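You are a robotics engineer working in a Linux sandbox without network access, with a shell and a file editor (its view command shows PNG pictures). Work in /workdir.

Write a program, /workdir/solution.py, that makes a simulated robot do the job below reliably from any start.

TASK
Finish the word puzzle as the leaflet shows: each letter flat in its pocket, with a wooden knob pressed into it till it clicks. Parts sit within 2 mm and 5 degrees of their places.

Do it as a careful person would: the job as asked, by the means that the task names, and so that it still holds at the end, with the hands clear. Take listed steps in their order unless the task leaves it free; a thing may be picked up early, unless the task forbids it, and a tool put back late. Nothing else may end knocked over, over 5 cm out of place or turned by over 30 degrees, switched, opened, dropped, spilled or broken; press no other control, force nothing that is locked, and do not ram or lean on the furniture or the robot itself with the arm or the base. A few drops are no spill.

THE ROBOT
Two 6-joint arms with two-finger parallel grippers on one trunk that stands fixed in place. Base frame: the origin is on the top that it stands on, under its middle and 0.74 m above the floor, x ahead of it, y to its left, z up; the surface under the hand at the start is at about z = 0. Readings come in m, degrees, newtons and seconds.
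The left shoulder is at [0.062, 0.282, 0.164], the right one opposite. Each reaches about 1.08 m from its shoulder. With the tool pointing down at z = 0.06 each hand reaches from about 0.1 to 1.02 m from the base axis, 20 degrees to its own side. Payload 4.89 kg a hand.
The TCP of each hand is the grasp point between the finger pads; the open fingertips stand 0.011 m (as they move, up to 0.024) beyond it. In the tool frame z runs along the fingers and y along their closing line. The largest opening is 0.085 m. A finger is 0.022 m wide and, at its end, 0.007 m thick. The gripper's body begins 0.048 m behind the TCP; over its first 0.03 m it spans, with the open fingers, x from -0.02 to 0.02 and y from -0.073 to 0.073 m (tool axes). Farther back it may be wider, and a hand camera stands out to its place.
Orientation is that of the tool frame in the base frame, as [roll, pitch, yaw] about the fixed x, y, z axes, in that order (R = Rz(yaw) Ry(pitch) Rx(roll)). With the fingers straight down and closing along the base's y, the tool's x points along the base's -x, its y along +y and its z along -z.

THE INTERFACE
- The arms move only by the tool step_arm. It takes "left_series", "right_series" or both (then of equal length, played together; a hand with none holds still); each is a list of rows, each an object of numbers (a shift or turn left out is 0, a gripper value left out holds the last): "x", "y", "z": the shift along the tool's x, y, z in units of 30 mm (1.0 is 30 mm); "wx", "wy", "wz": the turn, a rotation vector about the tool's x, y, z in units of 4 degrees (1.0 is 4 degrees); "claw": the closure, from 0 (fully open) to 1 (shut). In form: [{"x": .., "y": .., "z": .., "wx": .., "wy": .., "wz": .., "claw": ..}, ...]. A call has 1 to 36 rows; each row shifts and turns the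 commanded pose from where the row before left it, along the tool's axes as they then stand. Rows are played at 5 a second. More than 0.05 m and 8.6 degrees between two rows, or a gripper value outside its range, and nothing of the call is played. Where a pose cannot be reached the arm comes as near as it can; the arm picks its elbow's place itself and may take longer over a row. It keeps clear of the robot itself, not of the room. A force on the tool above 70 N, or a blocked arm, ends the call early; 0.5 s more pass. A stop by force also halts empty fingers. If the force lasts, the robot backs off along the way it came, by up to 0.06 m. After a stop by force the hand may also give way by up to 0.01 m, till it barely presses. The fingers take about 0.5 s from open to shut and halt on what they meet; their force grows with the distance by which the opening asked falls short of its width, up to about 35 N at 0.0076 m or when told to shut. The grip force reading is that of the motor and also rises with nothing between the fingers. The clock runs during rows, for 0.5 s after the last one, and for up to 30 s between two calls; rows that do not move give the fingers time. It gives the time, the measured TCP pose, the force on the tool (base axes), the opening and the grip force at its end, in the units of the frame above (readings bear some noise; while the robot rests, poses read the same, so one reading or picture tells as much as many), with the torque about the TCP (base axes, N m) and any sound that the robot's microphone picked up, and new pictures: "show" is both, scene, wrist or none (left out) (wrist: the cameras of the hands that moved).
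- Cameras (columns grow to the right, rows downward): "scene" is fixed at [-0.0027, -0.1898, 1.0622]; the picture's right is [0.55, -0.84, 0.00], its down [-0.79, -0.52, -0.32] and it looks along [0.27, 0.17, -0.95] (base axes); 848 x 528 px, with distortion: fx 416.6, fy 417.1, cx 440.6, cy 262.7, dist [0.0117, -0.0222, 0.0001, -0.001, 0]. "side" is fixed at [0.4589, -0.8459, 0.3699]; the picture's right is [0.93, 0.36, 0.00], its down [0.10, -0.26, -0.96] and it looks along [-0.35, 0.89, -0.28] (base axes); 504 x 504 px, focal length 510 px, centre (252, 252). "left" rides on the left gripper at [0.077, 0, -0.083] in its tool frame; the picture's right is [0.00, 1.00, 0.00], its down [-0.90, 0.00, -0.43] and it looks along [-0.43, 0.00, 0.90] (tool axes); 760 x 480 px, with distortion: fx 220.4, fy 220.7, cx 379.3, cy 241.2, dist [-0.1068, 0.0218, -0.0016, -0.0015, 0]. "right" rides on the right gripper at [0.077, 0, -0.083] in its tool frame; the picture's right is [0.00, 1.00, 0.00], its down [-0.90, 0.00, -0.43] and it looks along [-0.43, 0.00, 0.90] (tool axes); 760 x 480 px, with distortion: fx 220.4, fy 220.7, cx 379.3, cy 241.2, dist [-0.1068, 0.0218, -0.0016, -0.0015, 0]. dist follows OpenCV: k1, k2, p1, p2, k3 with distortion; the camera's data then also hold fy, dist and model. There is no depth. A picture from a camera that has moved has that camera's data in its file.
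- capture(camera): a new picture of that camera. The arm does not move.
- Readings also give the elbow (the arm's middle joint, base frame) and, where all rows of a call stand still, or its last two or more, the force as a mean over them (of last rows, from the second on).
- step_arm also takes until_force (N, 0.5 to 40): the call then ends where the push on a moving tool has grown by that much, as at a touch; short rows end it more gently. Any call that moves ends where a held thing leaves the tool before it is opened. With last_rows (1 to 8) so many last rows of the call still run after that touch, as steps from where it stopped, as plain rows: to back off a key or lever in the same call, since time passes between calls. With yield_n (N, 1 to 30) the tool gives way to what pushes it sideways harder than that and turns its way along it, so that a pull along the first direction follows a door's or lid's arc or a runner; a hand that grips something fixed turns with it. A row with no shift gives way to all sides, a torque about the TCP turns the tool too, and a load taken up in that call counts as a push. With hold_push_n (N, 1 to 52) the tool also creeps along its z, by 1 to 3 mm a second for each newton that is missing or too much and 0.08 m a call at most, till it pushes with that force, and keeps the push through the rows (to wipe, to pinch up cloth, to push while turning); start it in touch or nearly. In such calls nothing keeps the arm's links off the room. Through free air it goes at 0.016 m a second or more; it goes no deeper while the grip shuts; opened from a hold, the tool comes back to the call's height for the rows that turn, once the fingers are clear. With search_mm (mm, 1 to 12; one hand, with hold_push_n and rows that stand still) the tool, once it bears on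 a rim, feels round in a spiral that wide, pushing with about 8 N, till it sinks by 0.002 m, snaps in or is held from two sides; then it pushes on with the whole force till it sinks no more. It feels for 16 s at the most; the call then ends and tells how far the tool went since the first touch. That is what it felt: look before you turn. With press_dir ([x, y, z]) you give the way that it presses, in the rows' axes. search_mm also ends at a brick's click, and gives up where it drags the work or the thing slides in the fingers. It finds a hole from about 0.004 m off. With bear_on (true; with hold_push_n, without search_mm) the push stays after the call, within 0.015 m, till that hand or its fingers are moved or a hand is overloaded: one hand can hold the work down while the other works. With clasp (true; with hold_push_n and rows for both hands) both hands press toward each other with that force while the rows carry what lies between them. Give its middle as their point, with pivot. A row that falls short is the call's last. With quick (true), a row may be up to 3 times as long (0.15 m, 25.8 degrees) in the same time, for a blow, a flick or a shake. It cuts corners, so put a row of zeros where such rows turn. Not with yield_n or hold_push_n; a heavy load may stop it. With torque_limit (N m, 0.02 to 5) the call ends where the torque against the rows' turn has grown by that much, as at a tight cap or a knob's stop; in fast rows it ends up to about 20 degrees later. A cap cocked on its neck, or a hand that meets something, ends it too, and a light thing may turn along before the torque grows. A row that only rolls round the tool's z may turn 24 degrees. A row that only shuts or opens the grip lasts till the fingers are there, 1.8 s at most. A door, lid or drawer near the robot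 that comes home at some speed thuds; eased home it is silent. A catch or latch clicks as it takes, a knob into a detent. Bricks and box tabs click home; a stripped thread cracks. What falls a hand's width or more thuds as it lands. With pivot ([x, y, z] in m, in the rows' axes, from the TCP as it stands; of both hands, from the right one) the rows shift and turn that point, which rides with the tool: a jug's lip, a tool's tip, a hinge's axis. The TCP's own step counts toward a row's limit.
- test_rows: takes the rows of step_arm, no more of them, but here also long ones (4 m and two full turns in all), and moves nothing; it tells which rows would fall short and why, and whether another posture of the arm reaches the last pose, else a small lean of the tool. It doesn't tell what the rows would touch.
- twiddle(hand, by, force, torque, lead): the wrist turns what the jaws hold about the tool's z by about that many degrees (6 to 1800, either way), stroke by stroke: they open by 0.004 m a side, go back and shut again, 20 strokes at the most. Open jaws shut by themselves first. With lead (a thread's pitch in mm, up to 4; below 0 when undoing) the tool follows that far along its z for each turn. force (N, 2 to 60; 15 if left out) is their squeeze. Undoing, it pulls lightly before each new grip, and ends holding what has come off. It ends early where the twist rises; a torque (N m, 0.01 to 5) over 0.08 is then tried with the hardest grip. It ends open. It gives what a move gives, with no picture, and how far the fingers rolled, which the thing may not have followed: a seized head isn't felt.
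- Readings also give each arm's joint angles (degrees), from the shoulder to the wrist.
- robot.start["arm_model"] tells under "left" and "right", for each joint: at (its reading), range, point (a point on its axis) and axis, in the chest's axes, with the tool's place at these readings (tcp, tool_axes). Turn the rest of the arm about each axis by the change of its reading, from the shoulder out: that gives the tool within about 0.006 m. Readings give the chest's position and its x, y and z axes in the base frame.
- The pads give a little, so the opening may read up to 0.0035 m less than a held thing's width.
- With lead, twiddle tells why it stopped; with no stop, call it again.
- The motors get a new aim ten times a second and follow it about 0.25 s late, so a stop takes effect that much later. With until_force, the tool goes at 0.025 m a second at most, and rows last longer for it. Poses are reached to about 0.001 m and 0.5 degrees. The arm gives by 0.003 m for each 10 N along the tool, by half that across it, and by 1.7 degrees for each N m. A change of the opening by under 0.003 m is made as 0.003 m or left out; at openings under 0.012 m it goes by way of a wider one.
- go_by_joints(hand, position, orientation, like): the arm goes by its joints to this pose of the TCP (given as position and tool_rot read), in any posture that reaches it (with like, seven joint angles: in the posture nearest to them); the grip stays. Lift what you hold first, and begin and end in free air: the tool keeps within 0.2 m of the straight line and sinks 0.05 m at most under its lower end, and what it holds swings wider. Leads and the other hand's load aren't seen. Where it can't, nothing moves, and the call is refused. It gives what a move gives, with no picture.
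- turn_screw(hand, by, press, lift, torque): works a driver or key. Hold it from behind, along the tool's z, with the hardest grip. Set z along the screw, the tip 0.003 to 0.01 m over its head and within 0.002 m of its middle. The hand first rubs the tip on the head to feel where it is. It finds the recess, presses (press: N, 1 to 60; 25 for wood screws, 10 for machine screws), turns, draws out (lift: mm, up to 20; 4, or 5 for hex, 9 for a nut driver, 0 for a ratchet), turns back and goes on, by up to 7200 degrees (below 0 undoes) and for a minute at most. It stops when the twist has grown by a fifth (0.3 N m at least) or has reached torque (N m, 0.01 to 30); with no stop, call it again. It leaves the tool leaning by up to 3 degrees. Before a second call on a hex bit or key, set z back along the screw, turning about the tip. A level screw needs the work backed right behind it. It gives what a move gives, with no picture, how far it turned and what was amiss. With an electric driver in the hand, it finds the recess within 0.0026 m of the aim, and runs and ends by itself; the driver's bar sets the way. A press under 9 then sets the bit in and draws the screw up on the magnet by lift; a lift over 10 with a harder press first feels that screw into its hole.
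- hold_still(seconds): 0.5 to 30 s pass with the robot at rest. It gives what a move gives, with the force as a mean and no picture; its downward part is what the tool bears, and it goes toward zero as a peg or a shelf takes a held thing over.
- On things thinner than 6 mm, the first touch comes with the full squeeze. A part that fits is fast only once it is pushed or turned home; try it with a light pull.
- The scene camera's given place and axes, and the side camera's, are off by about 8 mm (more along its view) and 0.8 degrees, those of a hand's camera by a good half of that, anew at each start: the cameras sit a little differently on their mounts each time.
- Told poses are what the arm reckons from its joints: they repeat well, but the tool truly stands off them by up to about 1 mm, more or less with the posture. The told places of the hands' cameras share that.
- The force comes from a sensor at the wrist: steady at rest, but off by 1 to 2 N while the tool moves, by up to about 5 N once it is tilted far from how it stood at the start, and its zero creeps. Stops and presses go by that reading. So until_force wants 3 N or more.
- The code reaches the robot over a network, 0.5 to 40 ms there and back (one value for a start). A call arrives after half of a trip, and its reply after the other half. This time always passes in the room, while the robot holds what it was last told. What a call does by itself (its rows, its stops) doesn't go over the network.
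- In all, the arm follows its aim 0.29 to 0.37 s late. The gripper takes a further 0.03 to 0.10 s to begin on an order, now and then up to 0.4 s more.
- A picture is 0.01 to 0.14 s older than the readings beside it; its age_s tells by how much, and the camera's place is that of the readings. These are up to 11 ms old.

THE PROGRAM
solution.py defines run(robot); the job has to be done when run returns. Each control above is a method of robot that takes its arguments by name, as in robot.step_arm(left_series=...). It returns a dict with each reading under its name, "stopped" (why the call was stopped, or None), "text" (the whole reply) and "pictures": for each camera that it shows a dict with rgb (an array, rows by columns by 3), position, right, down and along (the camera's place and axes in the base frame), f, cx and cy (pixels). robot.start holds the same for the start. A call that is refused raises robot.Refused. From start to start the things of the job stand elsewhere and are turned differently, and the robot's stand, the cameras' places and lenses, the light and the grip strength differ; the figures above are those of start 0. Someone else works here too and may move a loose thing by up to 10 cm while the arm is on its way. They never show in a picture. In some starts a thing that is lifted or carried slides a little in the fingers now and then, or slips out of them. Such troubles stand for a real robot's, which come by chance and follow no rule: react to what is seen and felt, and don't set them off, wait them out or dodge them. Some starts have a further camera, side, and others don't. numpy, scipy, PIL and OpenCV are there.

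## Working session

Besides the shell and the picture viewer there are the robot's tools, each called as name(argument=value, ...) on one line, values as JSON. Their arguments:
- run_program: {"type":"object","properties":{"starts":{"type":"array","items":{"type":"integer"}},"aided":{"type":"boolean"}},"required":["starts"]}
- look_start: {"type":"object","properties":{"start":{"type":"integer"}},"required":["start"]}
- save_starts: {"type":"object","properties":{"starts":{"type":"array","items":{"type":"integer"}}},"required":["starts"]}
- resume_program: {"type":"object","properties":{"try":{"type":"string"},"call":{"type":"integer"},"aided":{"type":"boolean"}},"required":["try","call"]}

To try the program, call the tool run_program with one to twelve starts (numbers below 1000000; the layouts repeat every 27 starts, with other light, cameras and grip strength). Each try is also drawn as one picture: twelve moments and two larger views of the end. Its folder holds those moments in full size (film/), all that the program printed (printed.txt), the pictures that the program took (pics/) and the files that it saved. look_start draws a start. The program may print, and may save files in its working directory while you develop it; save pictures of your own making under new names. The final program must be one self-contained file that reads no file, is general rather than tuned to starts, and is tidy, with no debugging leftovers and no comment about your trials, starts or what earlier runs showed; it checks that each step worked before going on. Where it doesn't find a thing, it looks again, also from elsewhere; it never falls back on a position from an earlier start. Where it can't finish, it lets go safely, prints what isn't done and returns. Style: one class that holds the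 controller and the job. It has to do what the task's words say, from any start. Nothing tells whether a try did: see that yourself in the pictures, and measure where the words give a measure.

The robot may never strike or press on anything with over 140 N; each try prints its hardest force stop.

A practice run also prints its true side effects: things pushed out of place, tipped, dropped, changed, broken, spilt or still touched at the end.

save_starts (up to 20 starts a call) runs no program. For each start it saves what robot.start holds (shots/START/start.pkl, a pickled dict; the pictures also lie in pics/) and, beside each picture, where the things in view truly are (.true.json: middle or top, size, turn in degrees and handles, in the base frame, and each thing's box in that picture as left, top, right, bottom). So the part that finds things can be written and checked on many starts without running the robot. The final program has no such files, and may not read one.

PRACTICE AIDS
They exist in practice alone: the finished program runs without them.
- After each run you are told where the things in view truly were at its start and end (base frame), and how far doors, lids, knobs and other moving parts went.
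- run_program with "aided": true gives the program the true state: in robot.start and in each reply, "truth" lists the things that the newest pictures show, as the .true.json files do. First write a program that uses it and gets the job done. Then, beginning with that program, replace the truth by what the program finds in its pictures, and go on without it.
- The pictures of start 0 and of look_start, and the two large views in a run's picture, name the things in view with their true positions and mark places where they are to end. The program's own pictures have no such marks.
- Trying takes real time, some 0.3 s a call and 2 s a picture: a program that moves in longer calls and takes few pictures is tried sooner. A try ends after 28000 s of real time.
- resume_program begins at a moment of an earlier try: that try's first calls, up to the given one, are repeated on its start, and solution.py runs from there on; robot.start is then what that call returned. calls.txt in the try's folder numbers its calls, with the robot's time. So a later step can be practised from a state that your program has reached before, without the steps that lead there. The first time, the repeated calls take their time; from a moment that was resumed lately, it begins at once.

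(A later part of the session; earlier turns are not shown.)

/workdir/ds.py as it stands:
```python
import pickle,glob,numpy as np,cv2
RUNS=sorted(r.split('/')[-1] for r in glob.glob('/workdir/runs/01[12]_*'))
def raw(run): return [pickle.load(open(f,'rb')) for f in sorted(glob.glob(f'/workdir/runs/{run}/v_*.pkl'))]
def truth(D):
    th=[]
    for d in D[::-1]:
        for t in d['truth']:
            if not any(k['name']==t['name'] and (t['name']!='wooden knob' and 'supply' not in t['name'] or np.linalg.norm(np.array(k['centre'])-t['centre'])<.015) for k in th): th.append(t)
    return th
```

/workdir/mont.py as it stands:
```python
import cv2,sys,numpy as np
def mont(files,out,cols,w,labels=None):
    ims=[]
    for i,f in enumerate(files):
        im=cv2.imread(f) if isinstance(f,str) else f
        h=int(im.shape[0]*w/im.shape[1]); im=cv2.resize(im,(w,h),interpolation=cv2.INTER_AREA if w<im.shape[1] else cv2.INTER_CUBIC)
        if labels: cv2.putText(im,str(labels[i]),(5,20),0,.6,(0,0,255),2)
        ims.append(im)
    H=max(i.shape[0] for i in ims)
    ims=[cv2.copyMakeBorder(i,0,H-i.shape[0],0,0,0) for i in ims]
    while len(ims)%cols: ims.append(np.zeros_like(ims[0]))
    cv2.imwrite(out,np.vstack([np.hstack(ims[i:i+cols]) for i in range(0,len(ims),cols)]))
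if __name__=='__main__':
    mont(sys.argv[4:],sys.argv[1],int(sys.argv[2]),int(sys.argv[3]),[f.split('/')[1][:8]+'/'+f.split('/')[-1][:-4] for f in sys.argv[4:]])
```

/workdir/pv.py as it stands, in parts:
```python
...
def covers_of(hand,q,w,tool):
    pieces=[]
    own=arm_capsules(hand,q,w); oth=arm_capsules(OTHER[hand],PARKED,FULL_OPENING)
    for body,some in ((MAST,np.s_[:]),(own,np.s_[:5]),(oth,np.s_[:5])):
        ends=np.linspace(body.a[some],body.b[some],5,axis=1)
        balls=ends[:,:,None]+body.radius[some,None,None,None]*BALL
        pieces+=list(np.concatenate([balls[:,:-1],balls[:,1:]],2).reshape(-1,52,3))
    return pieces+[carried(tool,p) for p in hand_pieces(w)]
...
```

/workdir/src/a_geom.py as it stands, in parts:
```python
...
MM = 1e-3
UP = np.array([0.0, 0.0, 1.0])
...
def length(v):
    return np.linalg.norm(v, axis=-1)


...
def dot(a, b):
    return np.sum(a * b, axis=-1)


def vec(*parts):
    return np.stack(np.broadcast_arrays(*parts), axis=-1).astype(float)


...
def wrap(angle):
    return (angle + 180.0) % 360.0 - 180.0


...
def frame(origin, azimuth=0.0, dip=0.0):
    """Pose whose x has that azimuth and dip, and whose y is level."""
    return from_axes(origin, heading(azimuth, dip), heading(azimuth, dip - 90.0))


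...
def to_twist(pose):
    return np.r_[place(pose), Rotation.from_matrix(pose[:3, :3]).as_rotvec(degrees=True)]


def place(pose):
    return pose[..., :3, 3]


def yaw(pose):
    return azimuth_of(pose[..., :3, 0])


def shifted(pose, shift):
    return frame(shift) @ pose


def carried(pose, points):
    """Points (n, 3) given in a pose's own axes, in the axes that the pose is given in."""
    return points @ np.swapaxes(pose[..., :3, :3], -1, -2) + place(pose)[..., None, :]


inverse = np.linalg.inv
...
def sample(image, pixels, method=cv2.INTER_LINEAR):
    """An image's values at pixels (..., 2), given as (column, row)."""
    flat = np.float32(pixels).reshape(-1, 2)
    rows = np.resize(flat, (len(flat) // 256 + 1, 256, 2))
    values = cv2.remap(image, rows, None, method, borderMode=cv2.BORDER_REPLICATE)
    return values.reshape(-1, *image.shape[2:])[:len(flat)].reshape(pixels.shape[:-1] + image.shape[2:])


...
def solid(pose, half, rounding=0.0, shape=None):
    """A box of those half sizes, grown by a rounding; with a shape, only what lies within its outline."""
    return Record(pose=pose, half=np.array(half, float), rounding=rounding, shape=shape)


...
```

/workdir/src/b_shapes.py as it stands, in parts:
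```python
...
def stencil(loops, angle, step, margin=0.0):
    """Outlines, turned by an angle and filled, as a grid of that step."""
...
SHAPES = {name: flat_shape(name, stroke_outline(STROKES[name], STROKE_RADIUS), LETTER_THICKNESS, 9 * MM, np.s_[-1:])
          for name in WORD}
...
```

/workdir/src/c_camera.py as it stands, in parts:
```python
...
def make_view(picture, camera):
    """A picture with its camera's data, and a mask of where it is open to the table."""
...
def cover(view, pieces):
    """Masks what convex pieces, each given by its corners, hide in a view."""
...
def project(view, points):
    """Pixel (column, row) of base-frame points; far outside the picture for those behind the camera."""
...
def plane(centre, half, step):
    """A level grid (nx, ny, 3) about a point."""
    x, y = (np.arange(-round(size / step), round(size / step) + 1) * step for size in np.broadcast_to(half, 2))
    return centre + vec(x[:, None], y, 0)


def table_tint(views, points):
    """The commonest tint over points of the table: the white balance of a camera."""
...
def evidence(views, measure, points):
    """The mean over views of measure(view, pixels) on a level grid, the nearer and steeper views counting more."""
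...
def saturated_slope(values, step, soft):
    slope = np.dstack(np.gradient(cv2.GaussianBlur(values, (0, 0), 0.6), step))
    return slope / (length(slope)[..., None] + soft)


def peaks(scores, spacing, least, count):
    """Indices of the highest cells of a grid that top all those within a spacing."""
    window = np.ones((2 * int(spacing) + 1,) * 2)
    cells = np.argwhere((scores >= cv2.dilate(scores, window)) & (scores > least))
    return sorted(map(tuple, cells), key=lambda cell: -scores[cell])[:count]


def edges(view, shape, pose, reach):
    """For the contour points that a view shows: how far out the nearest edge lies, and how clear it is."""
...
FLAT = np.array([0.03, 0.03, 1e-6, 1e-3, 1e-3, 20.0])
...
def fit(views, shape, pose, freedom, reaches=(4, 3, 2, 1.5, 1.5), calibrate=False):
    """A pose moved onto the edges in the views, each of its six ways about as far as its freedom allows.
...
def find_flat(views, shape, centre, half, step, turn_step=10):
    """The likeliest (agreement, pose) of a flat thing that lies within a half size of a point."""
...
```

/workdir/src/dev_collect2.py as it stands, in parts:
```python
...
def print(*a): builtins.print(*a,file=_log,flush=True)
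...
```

run_program(starts=[1,4,8,10,11,13,16,17,20,21,24,30], aided=true)

```text
start 1: the program ran to its end; ended at 28 s after 17 calls; force stops 0; side effects: none; picture: runs/013_start1/film.png
truly, at the start (base frame, m): red letter middle [0.113, -0.002, 0.006], turned 92.0 degrees; yellow letter middle [0.456, 0.186, 0.006], turned 177.0 degrees; green letter middle [0.445, 0.444, 0.006], turned 171.0 degrees; blue letter middle [0.342, -0.01, 0.006], turned -152.0 degrees; wooden knob middle [0.23, 0.002, 0.006], turned -126.0 degrees; wooden knob middle [0.154, 0.325, 0.006], turned -108.0 degrees; wooden knob middle [0.243, 0.166, 0.016], turned -32.0 degrees; wooden knob middle [0.271, 0.448, 0.006], turned -148.0 degrees; leaflet middle [0.629, 0.234, 0.133], turned -98.0 degrees; knob block middle [0.385, 0.21, 0.009], turned -90.0 degrees; white supply box middle [0.35, 0.71, 0.028], turned -87.0 degrees; puzzle board middle [0.265, 0.21, 0.006], turned -90.0 degrees; brown supply box middle [0.62, 0.73, 0.05], turned -85.0 degrees; brown supply box middle [0.36, -0.29, 0.028], turned -94.0 degrees
truly, at the end (base frame, m): red letter middle [0.113, -0.002, 0.006], turned 92.0 degrees; yellow letter middle [0.456, 0.186, 0.006], turned 177.0 degrees; green letter middle [0.445, 0.444, 0.006], turned 171.0 degrees; blue letter middle [0.342, -0.01, 0.006], turned -152.0 degrees; wooden knob middle [0.23, 0.002, 0.006], turned -126.0 degrees; wooden knob middle [0.154, 0.325, 0.006], turned -108.0 degrees; wooden knob middle [0.243, 0.166, 0.016], turned -32.0 degrees; wooden knob middle [0.271, 0.448, 0.006], turned -148.0 degrees; brown supply box middle [0.36, -0.29, 0.028], turned -94.0 degrees; white supply box middle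 [0.61, -0.32, 0.05], turned -92.0 degrees

start 4: the program ran to its end; ended at 29 s after 17 calls; force stops 0; side effects: none; picture: runs/013_start4/film.png
truly, at the start (base frame, m): red letter middle [0.259, -0.113, 0.006], turned 102.0 degrees; yellow letter middle [0.196, 0.461, 0.006], turned 108.0 degrees; green letter middle [0.354, 0.317, 0.006], turned -32.0 degrees; blue letter middle [0.462, 0.043, 0.006], turned -151.0 degrees; wooden knob middle [0.453, 0.234, 0.006], turned -125.0 degrees; wooden knob middle [0.427, 0.385, 0.006], turned -44.0 degrees; wooden knob middle [0.197, -0.072, 0.006], turned -159.0 degrees; wooden knob middle [0.423, 0.076, 0.006], turned 11.0 degrees; leaflet middle [0.663, 0.113, 0.133], turned -91.0 degrees; brown supply box middle [0.62, 0.63, 0.05], turned -85.0 degrees; knob block middle [0.388, 0.076, 0.009], turned -96.0 degrees; white supply box middle [0.35, 0.61, 0.028], turned -87.0 degrees; puzzle board middle [0.265, 0.11, 0.006], turned -90.0 degrees
truly, at the end (base frame, m): red letter middle [0.259, -0.113, 0.006], turned 102.0 degrees; yellow letter middle [0.196, 0.461, 0.006], turned 108.0 degrees; green letter middle [0.354, 0.317, 0.006], turned -32.0 degrees; blue letter middle [0.462, 0.043, 0.006], turned -151.0 degrees; wooden knob middle [0.453, 0.234, 0.006], turned -125.0 degrees; wooden knob middle [0.427, 0.385, 0.006], turned -44.0 degrees; wooden knob middle [0.197, -0.072, 0.006], turned -159.0 degrees; wooden knob middle [0.423, 0.076, 0.006], turned 11.0 degrees; brown supply box middle [0.36, -0.39, 0.028], turned -94.0 degrees

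start 8: the program ran to its end; ended at 29 s after 17 calls; force stops 0; side effects: none; picture: runs/013_start8/film.png
truly, at the start (base frame, m): red letter middle [0.308, -0.064, 0.006], turned -98.0 degrees; yellow letter middle [0.428, 0.408, 0.006], turned -86.0 degrees; green letter middle [0.215, 0.396, 0.006], turned 162.0 degrees; blue letter middle [0.415, 0.031, 0.006], turned 168.0 degrees; wooden knob middle [0.158, 0.057, 0.006], turned -136.0 degrees; wooden knob middle [0.158, 0.298, 0.006], turned 10.0 degrees; wooden knob middle [0.171, 0.219, 0.006], turned 129.0 degrees; wooden knob middle [0.387, 0.205, 0.006], turned -164.0 degrees; leaflet middle [0.627, 0.079, 0.133], turned -97.0 degrees; white supply box middle [0.35, 0.66, 0.028], turned -87.0 degrees; brown supply box middle [0.62, 0.68, 0.05], turned -85.0 degrees; knob block middle [0.413, 0.181, 0.009], turned -102.0 degrees; puzzle board middle [0.265, 0.16, 0.006], turned -90.0 degrees; brown supply box middle [0.36, -0.34, 0.028], turned -94.0 degrees
truly, at the end (base frame, m): red letter middle [0.308, -0.064, 0.006], turned -98.0 degrees; yellow letter middle [0.428, 0.408, 0.006], turned -86.0 degrees; green letter middle [0.215, 0.396, 0.006], turned 162.0 degrees; blue letter middle [0.415, 0.031, 0.006], turned 168.0 degrees; wooden knob middle [0.158, 0.057, 0.006], turned -136.0 degrees; wooden knob middle [0.158, 0.298, 0.006], turned 10.0 degrees; wooden knob middle [0.171, 0.219, 0.006], turned 129.0 degrees; wooden knob middle [0.387, 0.205, 0.006], turned -164.0 degrees; brown supply box middle [0.36, -0.34, 0.028], turned -94.0 degrees

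start 10: the program ran to its end; ended at 28 s after 17 calls; force stops 0; side effects: none; picture: runs/013_start10/film.png
truly, at the start (base frame, m): red letter middle [0.118, 0.076, 0.006], turned -68.0 degrees; yellow letter middle [0.287, 0.556, 0.006], turned -98.0 degrees; green letter middle [0.479, 0.334, 0.006], turned 79.0 degrees; blue letter middle [0.44, 0.001, 0.006], turned 174.0 degrees; wooden knob middle [0.316, 0.035, 0.006], turned -129.0 degrees; wooden knob middle [0.424, 0.17, 0.006], turned 77.0 degrees; wooden knob middle [0.172, 0.412, 0.006], turned 144.0 degrees; wooden knob middle [0.385, 0.446, 0.006], turned 171.0 degrees; white supply box middle [0.35, 0.71, 0.028], turned -87.0 degrees; brown supply box middle [0.62, 0.73, 0.05], turned -85.0 degrees; knob block middle [0.385, 0.21, 0.009], turned -90.0 degrees; leaflet middle [0.662, 0.285, 0.133], turned -89.0 degrees; puzzle board middle [0.265, 0.21, 0.006], turned -90.0 degrees; brown supply box middle [0.36, -0.29, 0.028], turned -94.0 degrees; white supply box middle [0.61, -0.32, 0.05], turned -92.0 degrees
truly, at the end (base frame, m): red letter middle [0.118, 0.076, 0.006], turned -68.0 degrees; yellow letter middle [0.287, 0.556, 0.006], turned -98.0 degrees; green letter middle [0.479, 0.334, 0.006], turned 79.0 degrees; blue letter middle [0.44, 0.001, 0.006], turned 174.0 degrees; wooden knob middle [0.316, 0.035, 0.006], turned -129.0 degrees; wooden knob middle [0.424, 0.17, 0.006], turned 77.0 degrees; wooden knob middle [0.172, 0.412, 0.006], turned 144.0 degrees; wooden knob middle [0.385, 0.446, 0.006], turned 171.0 degrees; brown supply box middle [0.36, -0.29, 0.028], turned -94.0 degrees; white supply box middle [0.61, -0.32, 0.05], turned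 -92.0 degrees

start 11: the program ran to its end; ended at 28 s after 17 calls; force stops 0; side effects: none; picture: runs/013_start11/film.png
truly, at the start (base frame, m): red letter middle [0.098, 0.017, 0.006], turned 162.0 degrees; yellow letter middle [0.091, 0.29, 0.006], turned -153.0 degrees; green letter middle [0.078, 0.177, 0.006], turned -80.0 degrees; blue letter middle [0.218, -0.138, 0.006], turned 26.0 degrees; wooden knob middle [0.29, 0.033, 0.006], turned -145.0 degrees; wooden knob middle [0.118, 0.283, 0.017], turned 35.0 degrees; wooden knob middle [0.305, 0.23, 0.006], turned 127.0 degrees; wooden knob middle [0.098, 0.211, 0.006], turned -90.0 degrees; leaflet middle [0.561, 0.087, 0.133], turned -100.0 degrees; knob block middle [0.335, 0.11, 0.009], turned -90.0 degrees; white supply box middle [0.3, 0.61, 0.028], turned -87.0 degrees; brown supply box middle [0.57, 0.63, 0.05], turned -85.0 degrees; puzzle board middle [0.215, 0.11, 0.006], turned -90.0 degrees
truly, at the end (base frame, m): red letter middle [0.098, 0.017, 0.006], turned 162.0 degrees; yellow letter middle [0.091, 0.29, 0.006], turned -153.0 degrees; green letter middle [0.078, 0.177, 0.006], turned -80.0 degrees; blue letter middle [0.218, -0.138, 0.006], turned 26.0 degrees; wooden knob middle [0.29, 0.033, 0.006], turned -145.0 degrees; wooden knob middle [0.118, 0.283, 0.017], turned 35.0 degrees; wooden knob middle [0.305, 0.23, 0.006], turned 127.0 degrees; wooden knob middle [0.098, 0.211, 0.006], turned -90.0 degrees; leaflet middle [0.561, 0.087, 0.133], turned -100.0 degrees; brown supply box middle [0.31, -0.39, 0.028], turned -94.0 degrees

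start 13: the program ran to its end; ended at 29 s after 17 calls; force stops 0; side effects: none; picture: runs/013_start13/film.png
truly, at the start (base frame, m): red letter middle [0.421, 0.003, 0.006], turned -97.0 degrees; yellow letter middle [0.081, 0.294, 0.006], turned -51.0 degrees; green letter middle [0.426, 0.121, 0.006], turned -20.0 degrees; blue letter middle [0.309, -0.058, 0.006], turned 93.0 degrees; wooden knob middle [0.193, 0.03, 0.018], turned 84.0 degrees; wooden knob middle [0.263, -0.119, 0.006], turned -96.0 degrees; wooden knob middle [0.378, 0.294, 0.007], turned 106.0 degrees; wooden knob middle [0.148, 0.0, 0.006], turned 88.0 degrees; leaflet middle [0.595, 0.218, 0.133], turned -86.0 degrees; brown supply box middle [0.57, 0.68, 0.05], turned -85.0 degrees; white supply box middle [0.3, 0.66, 0.028], turned -87.0 degrees; knob block middle [0.335, 0.16, 0.009], turned -90.0 degrees; white supply box middle [0.56, -0.37, 0.05], turned -92.0 degrees; puzzle board middle [0.215, 0.16, 0.006], turned -90.0 degrees
truly, at the end (base frame, m): red letter middle [0.421, 0.003, 0.006], turned -97.0 degrees; yellow letter middle [0.081, 0.294, 0.006], turned -51.0 degrees; green letter middle [0.426, 0.121, 0.006], turned -20.0 degrees; blue letter middle [0.309, -0.058, 0.006], turned 93.0 degrees; wooden knob middle [0.193, 0.03, 0.018], turned 84.0 degrees; wooden knob middle [0.263, -0.119, 0.006], turned -96.0 degrees; wooden knob middle [0.378, 0.294, 0.007], turned 106.0 degrees; wooden knob middle [0.148, 0.0, 0.006], turned 88.0 degrees; brown supply box middle [0.31, -0.34, 0.028], turned -94.0 degrees; white supply box middle [0.56, -0.37, 0.05], turned -92.0 degrees

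start 16: the program ran to its end; ended at 29 s after 17 calls; force stops 0; side effects: none; picture: runs/013_start16/film.png
truly, at the start (base frame, m): red letter middle [0.082, 0.095, 0.006], turned -93.0 degrees; yellow letter middle [0.264, 0.405, 0.006], turned -69.0 degrees; green letter middle [0.43, 0.439, 0.006], turned -178.0 degrees; blue letter middle [0.193, -0.13, 0.006], turned 62.0 degrees; wooden knob middle [0.403, 0.502, 0.006], turned 173.0 degrees; wooden knob middle [0.47, 0.285, 0.006], turned 52.0 degrees; wooden knob middle [0.176, 0.241, 0.006], turned 171.0 degrees; wooden knob middle [0.297, 0.031, 0.006], turned 154.0 degrees; leaflet middle [0.62, 0.163, 0.133], turned -89.0 degrees; white supply box middle [0.35, 0.71, 0.028], turned -87.0 degrees; knob block middle [0.385, 0.21, 0.009], turned -90.0 degrees; puzzle board middle [0.265, 0.21, 0.006], turned -90.0 degrees; brown supply box middle [0.62, 0.73, 0.05], turned -85.0 degrees; brown supply box middle [0.36, -0.29, 0.028], turned -94.0 degrees; white supply box middle [0.61, -0.32, 0.05], turned -92.0 degrees
truly, at the end (base frame, m): red letter middle [0.082, 0.095, 0.006], turned -93.0 degrees; yellow letter middle [0.264, 0.405, 0.006], turned -69.0 degrees; green letter middle [0.43, 0.439, 0.006], turned -178.0 degrees; blue letter middle [0.193, -0.13, 0.006], turned 62.0 degrees; wooden knob middle [0.403, 0.502, 0.006], turned 173.0 degrees; wooden knob middle [0.47, 0.285, 0.006], turned 52.0 degrees; wooden knob middle [0.176, 0.241, 0.006], turned 171.0 degrees; wooden knob middle [0.297, 0.031, 0.006], turned 154.0 degrees; brown supply box middle [0.36, -0.29, 0.028], turned -94.0 degrees; white supply box middle [0.61, -0.32, 0.05], turned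 -92.0 degrees

start 17: the program ran to its end; ended at 29 s after 17 calls; force stops 0; side effects: none; picture: runs/013_start17/film.png
truly, at the start (base frame, m): red letter middle [0.18, -0.14, 0.006], turned 111.0 degrees; yellow letter middle [0.475, 0.264, 0.006], turned -147.0 degrees; green letter middle [0.262, 0.4, 0.006], turned 179.0 degrees; blue letter middle [0.385, -0.179, 0.006], turned 119.0 degrees; wooden knob middle [0.361, -0.042, 0.006], turned 135.0 degrees; wooden knob middle [0.303, 0.075, 0.018], turned -155.0 degrees; wooden knob middle [0.38, 0.4, 0.007], turned -29.0 degrees; wooden knob middle [0.303, -0.044, 0.007], turned -125.0 degrees; leaflet middle [0.627, -0.009, 0.133], turned -95.0 degrees; brown supply box middle [0.62, 0.63, 0.05], turned -85.0 degrees; knob block middle [0.385, 0.11, 0.009], turned -90.0 degrees; white supply box middle [0.35, 0.61, 0.028], turned -87.0 degrees; puzzle board middle [0.265, 0.11, 0.006], turned -90.0 degrees
truly, at the end (base frame, m): red letter middle [0.18, -0.14, 0.006], turned 111.0 degrees; yellow letter middle [0.475, 0.264, 0.006], turned -147.0 degrees; green letter middle [0.262, 0.4, 0.006], turned 179.0 degrees; blue letter middle [0.385, -0.179, 0.006], turned 119.0 degrees; wooden knob middle [0.361, -0.042, 0.006], turned 135.0 degrees; wooden knob middle [0.303, 0.075, 0.018], turned -155.0 degrees; wooden knob middle [0.38, 0.4, 0.007], turned -29.0 degrees; wooden knob middle [0.303, -0.044, 0.007], turned -125.0 degrees; leaflet middle [0.627, -0.009, 0.133], turned -95.0 degrees; brown supply box middle [0.36, -0.39, 0.028], turned -94.0 degrees

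start 20: the program ran to its end; ended at 27 s after 17 calls; force stops 0; side effects: none; picture: runs/013_start20/film.png
truly, at the start (base frame, m): red letter middle [0.425, -0.033, 0.006], turned 99.0 degrees; yellow letter middle [0.054, 0.281, 0.006], turned -3.0 degrees; green letter middle [0.298, 0.308, 0.006], turned -164.0 degrees; blue letter middle [0.215, -0.204, 0.006], turned 102.0 degrees; wooden knob middle [0.148, 0.213, 0.006], turned 121.0 degrees; wooden knob middle [0.166, -0.126, 0.006], turned 74.0 degrees; wooden knob middle [0.093, 0.083, 0.007], turned -158.0 degrees; wooden knob middle [0.373, -0.16, 0.006], turned -72.0 degrees; brown supply box middle [0.57, 0.58, 0.05], turned -85.0 degrees; leaflet middle [0.597, 0.048, 0.133], turned -93.0 degrees; knob block middle [0.335, 0.06, 0.009], turned -90.0 degrees; white supply box middle [0.3, 0.56, 0.028], turned -87.0 degrees; puzzle board middle [0.215, 0.06, 0.006], turned -90.0 degrees
truly, at the end (base frame, m): red letter middle [0.425, -0.033, 0.006], turned 99.0 degrees; yellow letter middle [0.054, 0.281, 0.006], turned -3.0 degrees; green letter middle [0.298, 0.308, 0.006], turned -164.0 degrees; blue letter middle [0.215, -0.204, 0.006], turned 102.0 degrees; wooden knob middle [0.148, 0.213, 0.006], turned 121.0 degrees; wooden knob middle [0.166, -0.126, 0.006], turned 74.0 degrees; wooden knob middle [0.093, 0.083, 0.007], turned -158.0 degrees; wooden knob middle [0.373, -0.16, 0.006], turned -72.0 degrees; leaflet middle [0.597, 0.048, 0.133], turned -93.0 degrees

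start 21: the program ran to its end; ended at 28 s after 17 calls; force stops 0; side effects: none; picture: runs/013_start21/film.png
truly, at the start (base frame, m): red letter middle [0.111, -0.14, 0.006], turned -153.0 degrees; yellow letter middle [0.198, 0.352, 0.006], turned 1.0 degrees; green letter middle [0.276, 0.343, 0.006], turned 158.0 degrees; blue letter middle [0.256, -0.114, 0.006], turned -1.0 degrees; wooden knob middle [0.168, 0.136, 0.006], turned 72.0 degrees; wooden knob middle [0.238, 0.156, 0.014], turned -54.0 degrees; wooden knob middle [0.195, 0.042, 0.006], turned -133.0 degrees; wooden knob middle [0.404, 0.244, 0.006], turned 159.0 degrees; brown supply box middle [0.62, 0.63, 0.05], turned -85.0 degrees; leaflet middle [0.606, 0.16, 0.133], turned -75.0 degrees; puzzle board middle [0.265, 0.11, 0.006], turned -90.0 degrees; knob block middle [0.371, 0.217, 0.009], turned -98.0 degrees; white supply box middle [0.35, 0.61, 0.028], turned -87.0 degrees
truly, at the end (base frame, m): red letter middle [0.111, -0.14, 0.006], turned -153.0 degrees; yellow letter middle [0.198, 0.352, 0.006], turned 1.0 degrees; green letter middle [0.276, 0.343, 0.006], turned 158.0 degrees; blue letter middle [0.256, -0.114, 0.006], turned -1.0 degrees; wooden knob middle [0.168, 0.136, 0.006], turned 72.0 degrees; wooden knob middle [0.238, 0.156, 0.014], turned -54.0 degrees; wooden knob middle [0.195, 0.042, 0.006], turned -133.0 degrees; wooden knob middle [0.404, 0.244, 0.006], turned 159.0 degrees; brown supply box middle [0.36, -0.39, 0.028], turned -94.0 degrees

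start 24: the program ran to its end; ended at 29 s after 17 calls; force stops 0; side effects: none; picture: runs/013_start24/film.png
truly, at the start (base frame, m): red letter middle [0.043, -0.109, 0.006], turned -1.0 degrees; yellow letter middle [-0.007, 0.164, 0.006], turned 91.0 degrees; green letter middle [0.329, 0.213, 0.006], turned -31.0 degrees; blue letter middle [0.262, -0.147, 0.006], turned -81.0 degrees; wooden knob middle [0.118, -0.131, 0.006], turned -37.0 degrees; wooden knob middle [0.22, 0.216, 0.006], turned 68.0 degrees; wooden knob middle [0.156, 0.259, 0.006], turned 30.0 degrees; wooden knob middle [0.097, 0.144, 0.006], turned -157.0 degrees; leaflet middle [0.55, 0.09, 0.133], turned -94.0 degrees; brown supply box middle [0.52, 0.58, 0.05], turned -85.0 degrees; knob block middle [0.285, 0.06, 0.009], turned -90.0 degrees; white supply box middle [0.25, 0.56, 0.028], turned -87.0 degrees; puzzle board middle [0.165, 0.06, 0.006], turned -90.0 degrees
truly, at the end (base frame, m): red letter middle [0.043, -0.109, 0.006], turned -1.0 degrees; yellow letter middle [-0.007, 0.164, 0.006], turned 91.0 degrees; green letter middle [0.329, 0.213, 0.006], turned -31.0 degrees; blue letter middle [0.262, -0.147, 0.006], turned -81.0 degrees; wooden knob middle [0.118, -0.131, 0.006], turned -37.0 degrees; wooden knob middle [0.22, 0.216, 0.006], turned 68.0 degrees; wooden knob middle [0.156, 0.259, 0.006], turned 30.0 degrees; wooden knob middle [0.097, 0.144, 0.006], turned -157.0 degrees; leaflet middle [0.55, 0.09, 0.133], turned -94.0 degrees

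start 30: the program ran to its end; ended at 29 s after 17 calls; force stops 0; side effects: none; picture: runs/013_start30/film.png
truly, at the start (base frame, m): red letter middle [0.257, -0.151, 0.006], turned -160.0 degrees; yellow letter middle [0.08, 0.091, 0.006], turned 55.0 degrees; green letter middle [0.277, 0.281, 0.006], turned 115.0 degrees; blue letter middle [0.363, -0.173, 0.006], turned 82.0 degrees; wooden knob middle [0.405, 0.19, 0.006], turned 147.0 degrees; wooden knob middle [0.166, -0.187, 0.006], turned -50.0 degrees; wooden knob middle [0.408, 0.036, 0.006], turned 40.0 degrees; wooden knob middle [0.331, 0.214, 0.006], turned -31.0 degrees; leaflet middle [0.58, 0.007, 0.133], turned -95.0 degrees; brown supply box middle [0.57, 0.58, 0.05], turned -85.0 degrees; white supply box middle [0.3, 0.56, 0.028], turned -87.0 degrees; knob block middle [0.375, 0.063, 0.009], turned -85.0 degrees; white supply box middle [0.56, -0.47, 0.05], turned -92.0 degrees
truly, at the end (base frame, m): red letter middle [0.257, -0.151, 0.006], turned -160.0 degrees; yellow letter middle [0.08, 0.091, 0.006], turned 55.0 degrees; green letter middle [0.277, 0.281, 0.006], turned 115.0 degrees; blue letter middle [0.363, -0.173, 0.006], turned 82.0 degrees; wooden knob middle [0.405, 0.19, 0.006], turned 147.0 degrees; wooden knob middle [0.166, -0.187, 0.006], turned -50.0 degrees; wooden knob middle [0.408, 0.036, 0.006], turned 40.0 degrees; wooden knob middle [0.331, 0.214, 0.006], turned -31.0 degrees; leaflet middle [0.58, 0.007, 0.133], turned -95.0 degrees
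```

```bash
cd /workdir && cat >> pv.py <<'EOF'
def survey_of(run):
    D=raw(run); cam=Record(correction=np.eye(4),white=None,board=None)
    V=[cover(make_view(d['pic'],cam),covers_of(d['hand'],d['q'],d['w'],d['tool'])) for d in D]
    for v,d in zip(V,D): v.d=d
    cam.white=table_tint(V[:3],plane(vec(.25,.1,0),(.25,.4),.005))
    a,B=find_flat(V,SHAPES['board'],vec(.25,.1,0),(.3,.45),4*MM,6)
    B=fit(V,SHAPES['board'],B,FLAT,(8,5,3,3),True); cam.board=B
    return V,truth(D),B
SURV=sorted(r.split('/')[-1] for r in glob.glob('/workdir/runs/013_*'))
EOF
python - <<'EOF'
from pv import *
ims=[];labs=[]
for run in SURV[:6]:
    V,T,B=survey_of(run); L=[t for t in T if t['name']=='leaflet'][0]
    P=frame(np.array(L['centre']),L['yaw']+90,-54)
    pts=carried(P,plane(0*UP,(.22,.26),.001)[::-1,::-1])
    im=evidence(V[3:],lambda v,u:np.float32(sample(v.d['pic']['rgb'],u)),pts)[...,::-1].astype(np.uint8).copy()
    cv2.rectangle(im,(50,56),(470,384),(255,0,255),1)
    ims.append(im); labs.append(run[9:])
    if run==SURV[0]: ex=[v.d['pic']['rgb'][...,::-1].copy() for v in V[3:]]
mont(ex+ims,'v/a.png',3,600,['']*3+labs)
EOF
```

```text
(no output)
```

View /workdir/v/a.png

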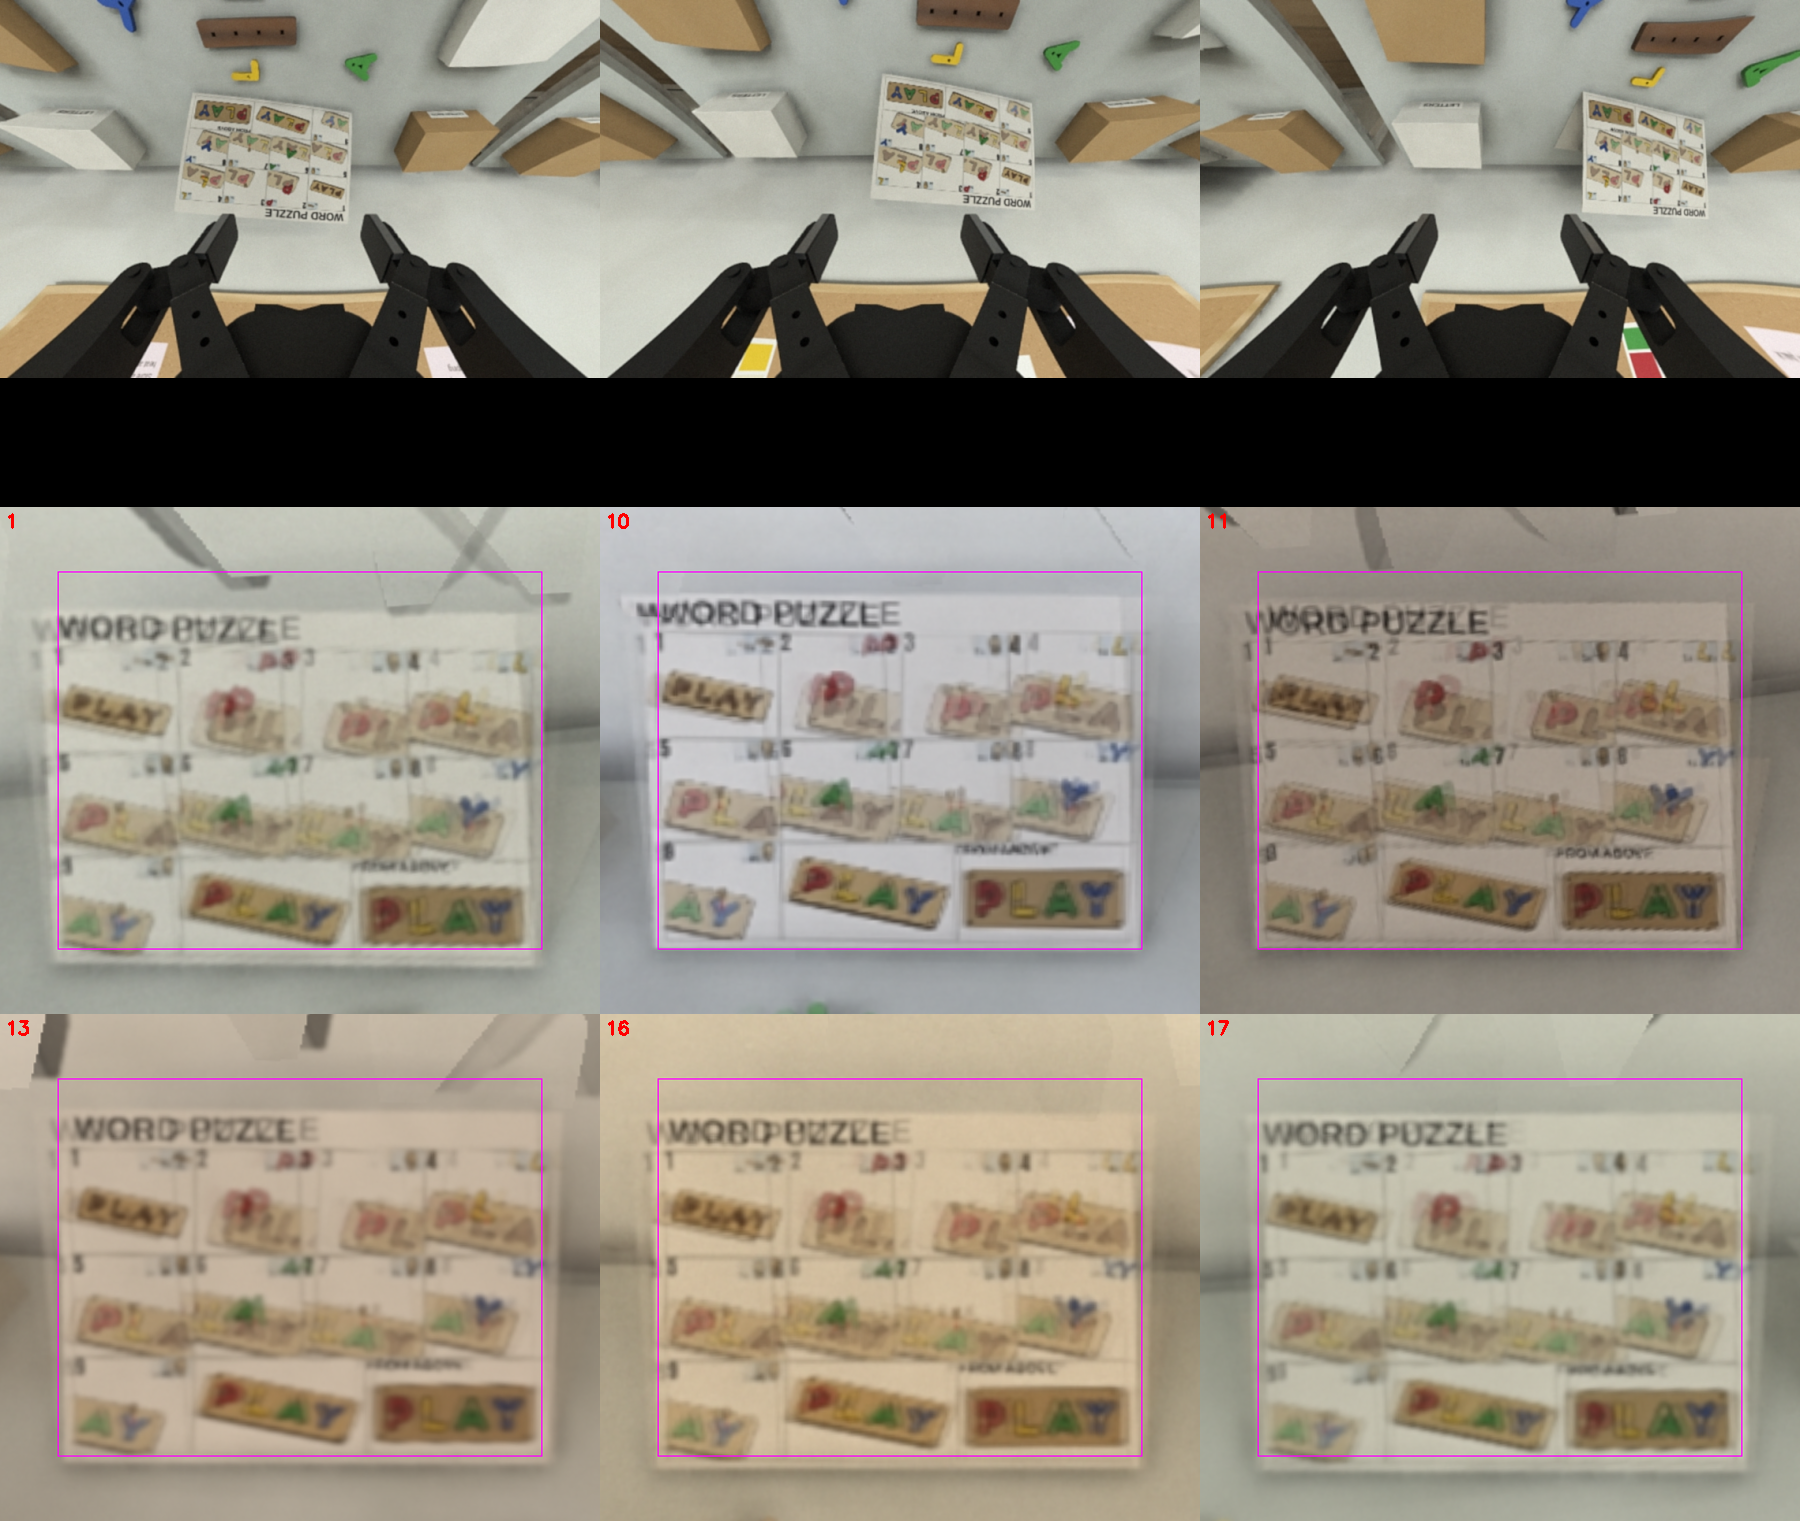

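```bash
cd /workdir && cat > t9.py <<'EOF'
from pv import *
ims=[];labs=[]
for run in SURV:
    V,T,B=survey_of(run); L=[t for t in T if t['name']=='leaflet'][0]
    F=frame(np.array(L['centre'])*[1,1,0],L['yaw']+90)
    def score(x,s):
        pts=carried(F@frame(vec(x,0,0),0,-s),plane(vec(.15,0,0),(.12,.19),.003))
        I=[sample(v.light,project(v,pts)) for v in V[3:]]; I=[i-cv2.GaussianBlur(i,(0,0),4) for i in I]; I=[i/i.std() for i in I]
        return np.mean(I[0]*I[1]+I[1]*I[2]+I[0]*I[2])/3
    b=max((score(x,s),x,s) for x in np.arange(-.13,-.06,.003) for s in range(54,70,1))
    print(run[9:],np.round(b,3),to_twist(V[0].camera.correction)[:3]*1e3)
    pts=carried(F@frame(vec(b[1],0,0),0,-b[2]),plane(vec(.15,0,0),(.2,.25),.001)[::-1,::-1])
    im=evidence(V[3:],lambda v,u:np.float32(sample(v.d['pic']['rgb'],u)),pts)[...,::-1].astype(np.uint8).copy()
    cv2.rectangle(im,(40,53),(460,350),(255,0,255),1); ims.append(im); labs.append(run[9:])
mont(ims[:8],'v/a.png',4,450,labs)
EOF
python t9.py
```

```text
1 [ 0.95 -0.11 59.  ] [ 0.72 -0.47 -0.08]
10 [ 0.96 -0.1  60.  ] [ 0.34 -0.13 -0.51]
11 [ 0.95 -0.1  59.  ] [-1.01  3.38 -3.35]
13 [ 0.98 -0.1  60.  ] [-0.09 -0.95  3.01]
16 [ 0.97 -0.11 59.  ] [-0.05  0.58 -2.76]
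17 [ 0.97 -0.11 58.  ] [-0.25 -0.12  2.5 ]
20 [ 0.98 -0.11 59.  ] [-0.35 -1.2   5.66]
21 [ 0.96 -0.11 58.  ] [ 0.07 -1.35  4.21]
24 [ 0.98 -0.1  60.  ] [ 0.1  -0.67 -1.95]
30 [ 0.96 -0.1  60.  ] [1.06 0.1  0.26]
4 [ 0.96 -0.11 59.  ] [-0.86  0.71 -8.32]
8 [ 0.95 -0.11 59.  ] [ 0.05 -1.58  2.22]
```

View /workdir/v/a.png

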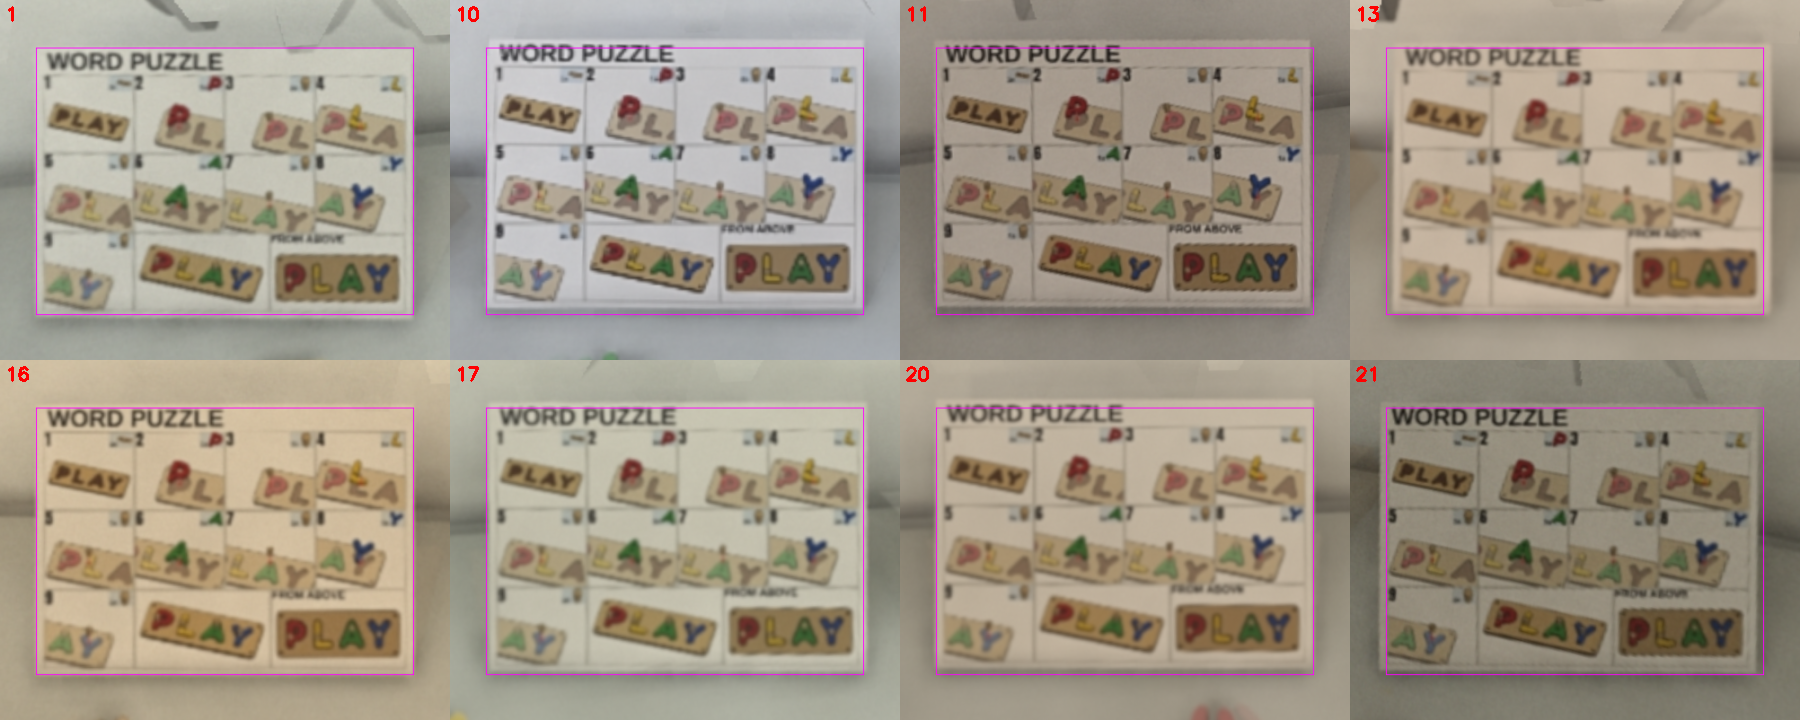

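```bash
cd /workdir && cat >> src/d_find.py <<'EOF'


def find_tall(views, bands, centre, angles, count):
    """(score, pose) of tall things, known by level bands (height, outlines) in which all views show the same edges."""
    step, scores = 4 * MM, 0.0
    for height, loops in bands:
        points = plane(centre + height * UP, (0.55, 0.8), step)
        pixels = [project(view, points) for view in views]
        shown = np.array([sample(view.open, at) for view, at in zip(views, pixels)])
        slopes = shown[..., None] * [saturated_slope(sample(view.light, at), step, 6.0) for view, at in zip(views, pixels)]
        shared = (dot(slopes.sum(0), slopes.sum(0)) - dot(slopes, slopes).sum(0)) / (shown.sum(0) ** 2 - shown.sum(0) + 2)
        stencils = [stencil(loops, angle, step) for angle in angles]
        scores = scores + np.array([cv2.filter2D(np.float32(shared), -1, band / band.sum() / len(bands),
                                                 borderType=cv2.BORDER_CONSTANT) for band in stencils])
    return [(scores[:, i, j].max(), frame(points[i, j] * [1, 1, 0], angles[scores[:, i, j].argmax()]))
            for i, j in peaks(scores.max(0), 0.2 / step, 0.0, count)]


def rectangle(half_x, half_y, x=0.0):
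    return vec(x + half_x * np.array([1, -1, -1, 1]), half_y * np.array([1, 1, -1, -1]), 0)


def find_leaflet(views, centre):
    heights = np.arange(0.015, 0.25, 0.02)
    bands = [(z, [rectangle(2.5 * MM, LEAFLET_HALF[1], z / np.tan(np.radians(LEAFLET_SLOPE)))]) for z in heights]
    return [(score, solid(pose @ frame(0 * UP, 0, -LEAFLET_SLOPE) @ frame(LEAFLET_HALF * [1, 0, -1]), LEAFLET_HALF, 5 * MM))
            for score, pose in find_tall(views, bands, centre, np.arange(-36, 37, 2), 2)]


def find_boxes(views, centre, half):
    band = [rectangle(*half[:2] + 3 * MM), rectangle(*half[:2] - 3 * MM)]
    return [(score, solid(shifted(pose, half[2] * UP), half, 6 * MM))
            for score, pose in find_tall(views, [(2 * half[2], band)], centre, np.arange(0, 180, 3), 4)]
EOF
python - <<'EOF'
s=open('/workdir/src/b_shapes.py').read()
s=s.replace("BOWL = ","BOX_HALVES = np.array([[0.065, 0.095, 0.0275], [0.075, 0.1, 0.05]])\nLEAFLET_HALF = np.array([0.152, 0.21, 0.04])\nLEAFLET_SLOPE = 60.0\nBOWL = ",1)
open('/workdir/src/b_shapes.py','w').write(s)
EOF
cat > t9.py <<'EOF'
from pv import *
import sys
for run in SURV[int(sys.argv[1])::2]:
    V,T,B=survey_of(run); L=[t for t in T if t['name']=='leaflet'][0]; t=time.time()
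    F=frame(np.array(L['centre'])*[1,1,0],L['yaw']+90)@frame(vec(-.1,0,0),0,-60)@frame(LEAFLET_HALF*[1,0,-1])
    c=place(B)+[.1,0,0]; R=find_leaflet(V,c); e=to_twist(inverse(F)@R[0][1].pose)
    o=f"{run[9:]:>2} {R[0][0]:.2f} {R[1][0]:.2f} {(e[1:3]*1e3).round()} {wrap(yaw(R[0][1].pose)-yaw(F)):.0f}"
    bx=[np.array(k['centre']) for k in T if 'supply' in k['name']]
    for h in BOX_HALVES:
        o+=' |'+''.join(f" {s:.2f}"+(f"*{d*1e3:.0f}" if (d:=min(length(place(b.pose)-k) for k in bx))<.06 else str((place(b.pose)-place(B))[:2].round(1))) for s,b in find_boxes(V,c,h))
    print(o,f't{time.time()-t:.0f}')
EOF
python t9.py 0 & python t9.py 1; wait
```

```text
 1 0.25 0.18 [-5.  4.] 0 | 0.31[0.1 0.5] 0.24[ 0.2 -0. ] 0.19*4 0.18[-0.2  0. ] | 0.23*25 0.15[-0.2 -0. ] 0.14[0.4 0.5] 0.13[-0.2 -0.4] t4
11 0.23 0.06 [-2. -3.] 0 | 0.39*2 0.26[ 0.2 -0.1] 0.23*11 | 0.28[ 0.3 -0.5] 0.17[0.3 0.3] 0.15[ 0.2 -0.1] t4
16 0.26 0.18 [-5. -0.] -1 | 0.36[0.1 0.5] 0.26[ 0. -0.] 0.19*1 0.18[-0.2  0.1] | 0.28*19 0.21[0.3 0.5] 0.16[-0.2  0. ] 0.14[ 0.3 -0.2] t4
10 0.24 0.21 [-7.  2.] -1 | 0.34[0.1 0.5] 0.26*4 0.26[ 0. -0.] 0.18[-0.2  0. ] | 0.34*3 0.25[0.4 0.5] 0.16[-0.2 -0. ] 0.15[0.4 0.1] t4
13 0.26 0.06 [-1.  1.] 0 | 0.35[0.1 0.5] 0.25[0.2 0. ] 0.23*10 | 0.26*11 0.20[0.3 0.3] 0.15[ 0.4 -0. ] 0.12[ 0.  -0.1] t4
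17 0.26 0.16 [-13.   3.] -1 | 0.40*11 0.27*6 0.25[ 0. -0.] 0.19[-0.2  0.1] | 0.18[ 0.3 -0.5] 0.17[0.3 0.5] 0.16[-0.2  0.1] 0.14[-0.2 -0.2] t4
21 0.27 0.16 [19.  3.] -1 | 0.38*13 0.28*11 0.21[ 0.4 -0. ] 0.20[-0.2  0.1] | 0.25[ 0.3 -0.5] 0.16[-0.2  0.1] 0.14[0.3 0.5] 0.12[-0.2 -0.3] t4
30 0.25 0.06 [ 6. -1.] 1 | 0.41*2 0.28[ 0.2 -0.1] 0.26*4 | 0.31[ 0.3 -0.5] 0.22[0.4 0.5] 0.12[0.3 0.1] 0.12[ 0.  -0.1] t4
 8 0.27 0.16 [-6.  7.] 1 | 0.38[0.1 0.5] 0.26*13 0.24[ 0.1 -0. ] 0.19[-0.2  0.1] | 0.26[ 0.3 -0.5] 0.16[-0.2  0. ] 0.13[-0.2 -0.3] 0.13[0.2 0.5] t4Traceback (most recent call last):
  File "/workdir/t9.py", line 7, in <module>
    o=f"{run[9:]:>2} {R[0][0]:.2f} {R[1][0]:.2f} {(e[1:3]*1e3).round()} {wrap(yaw(R[0][1].pose)-yaw(F)):.0f}"
                                    ~^^^
IndexError: list index out of range
```

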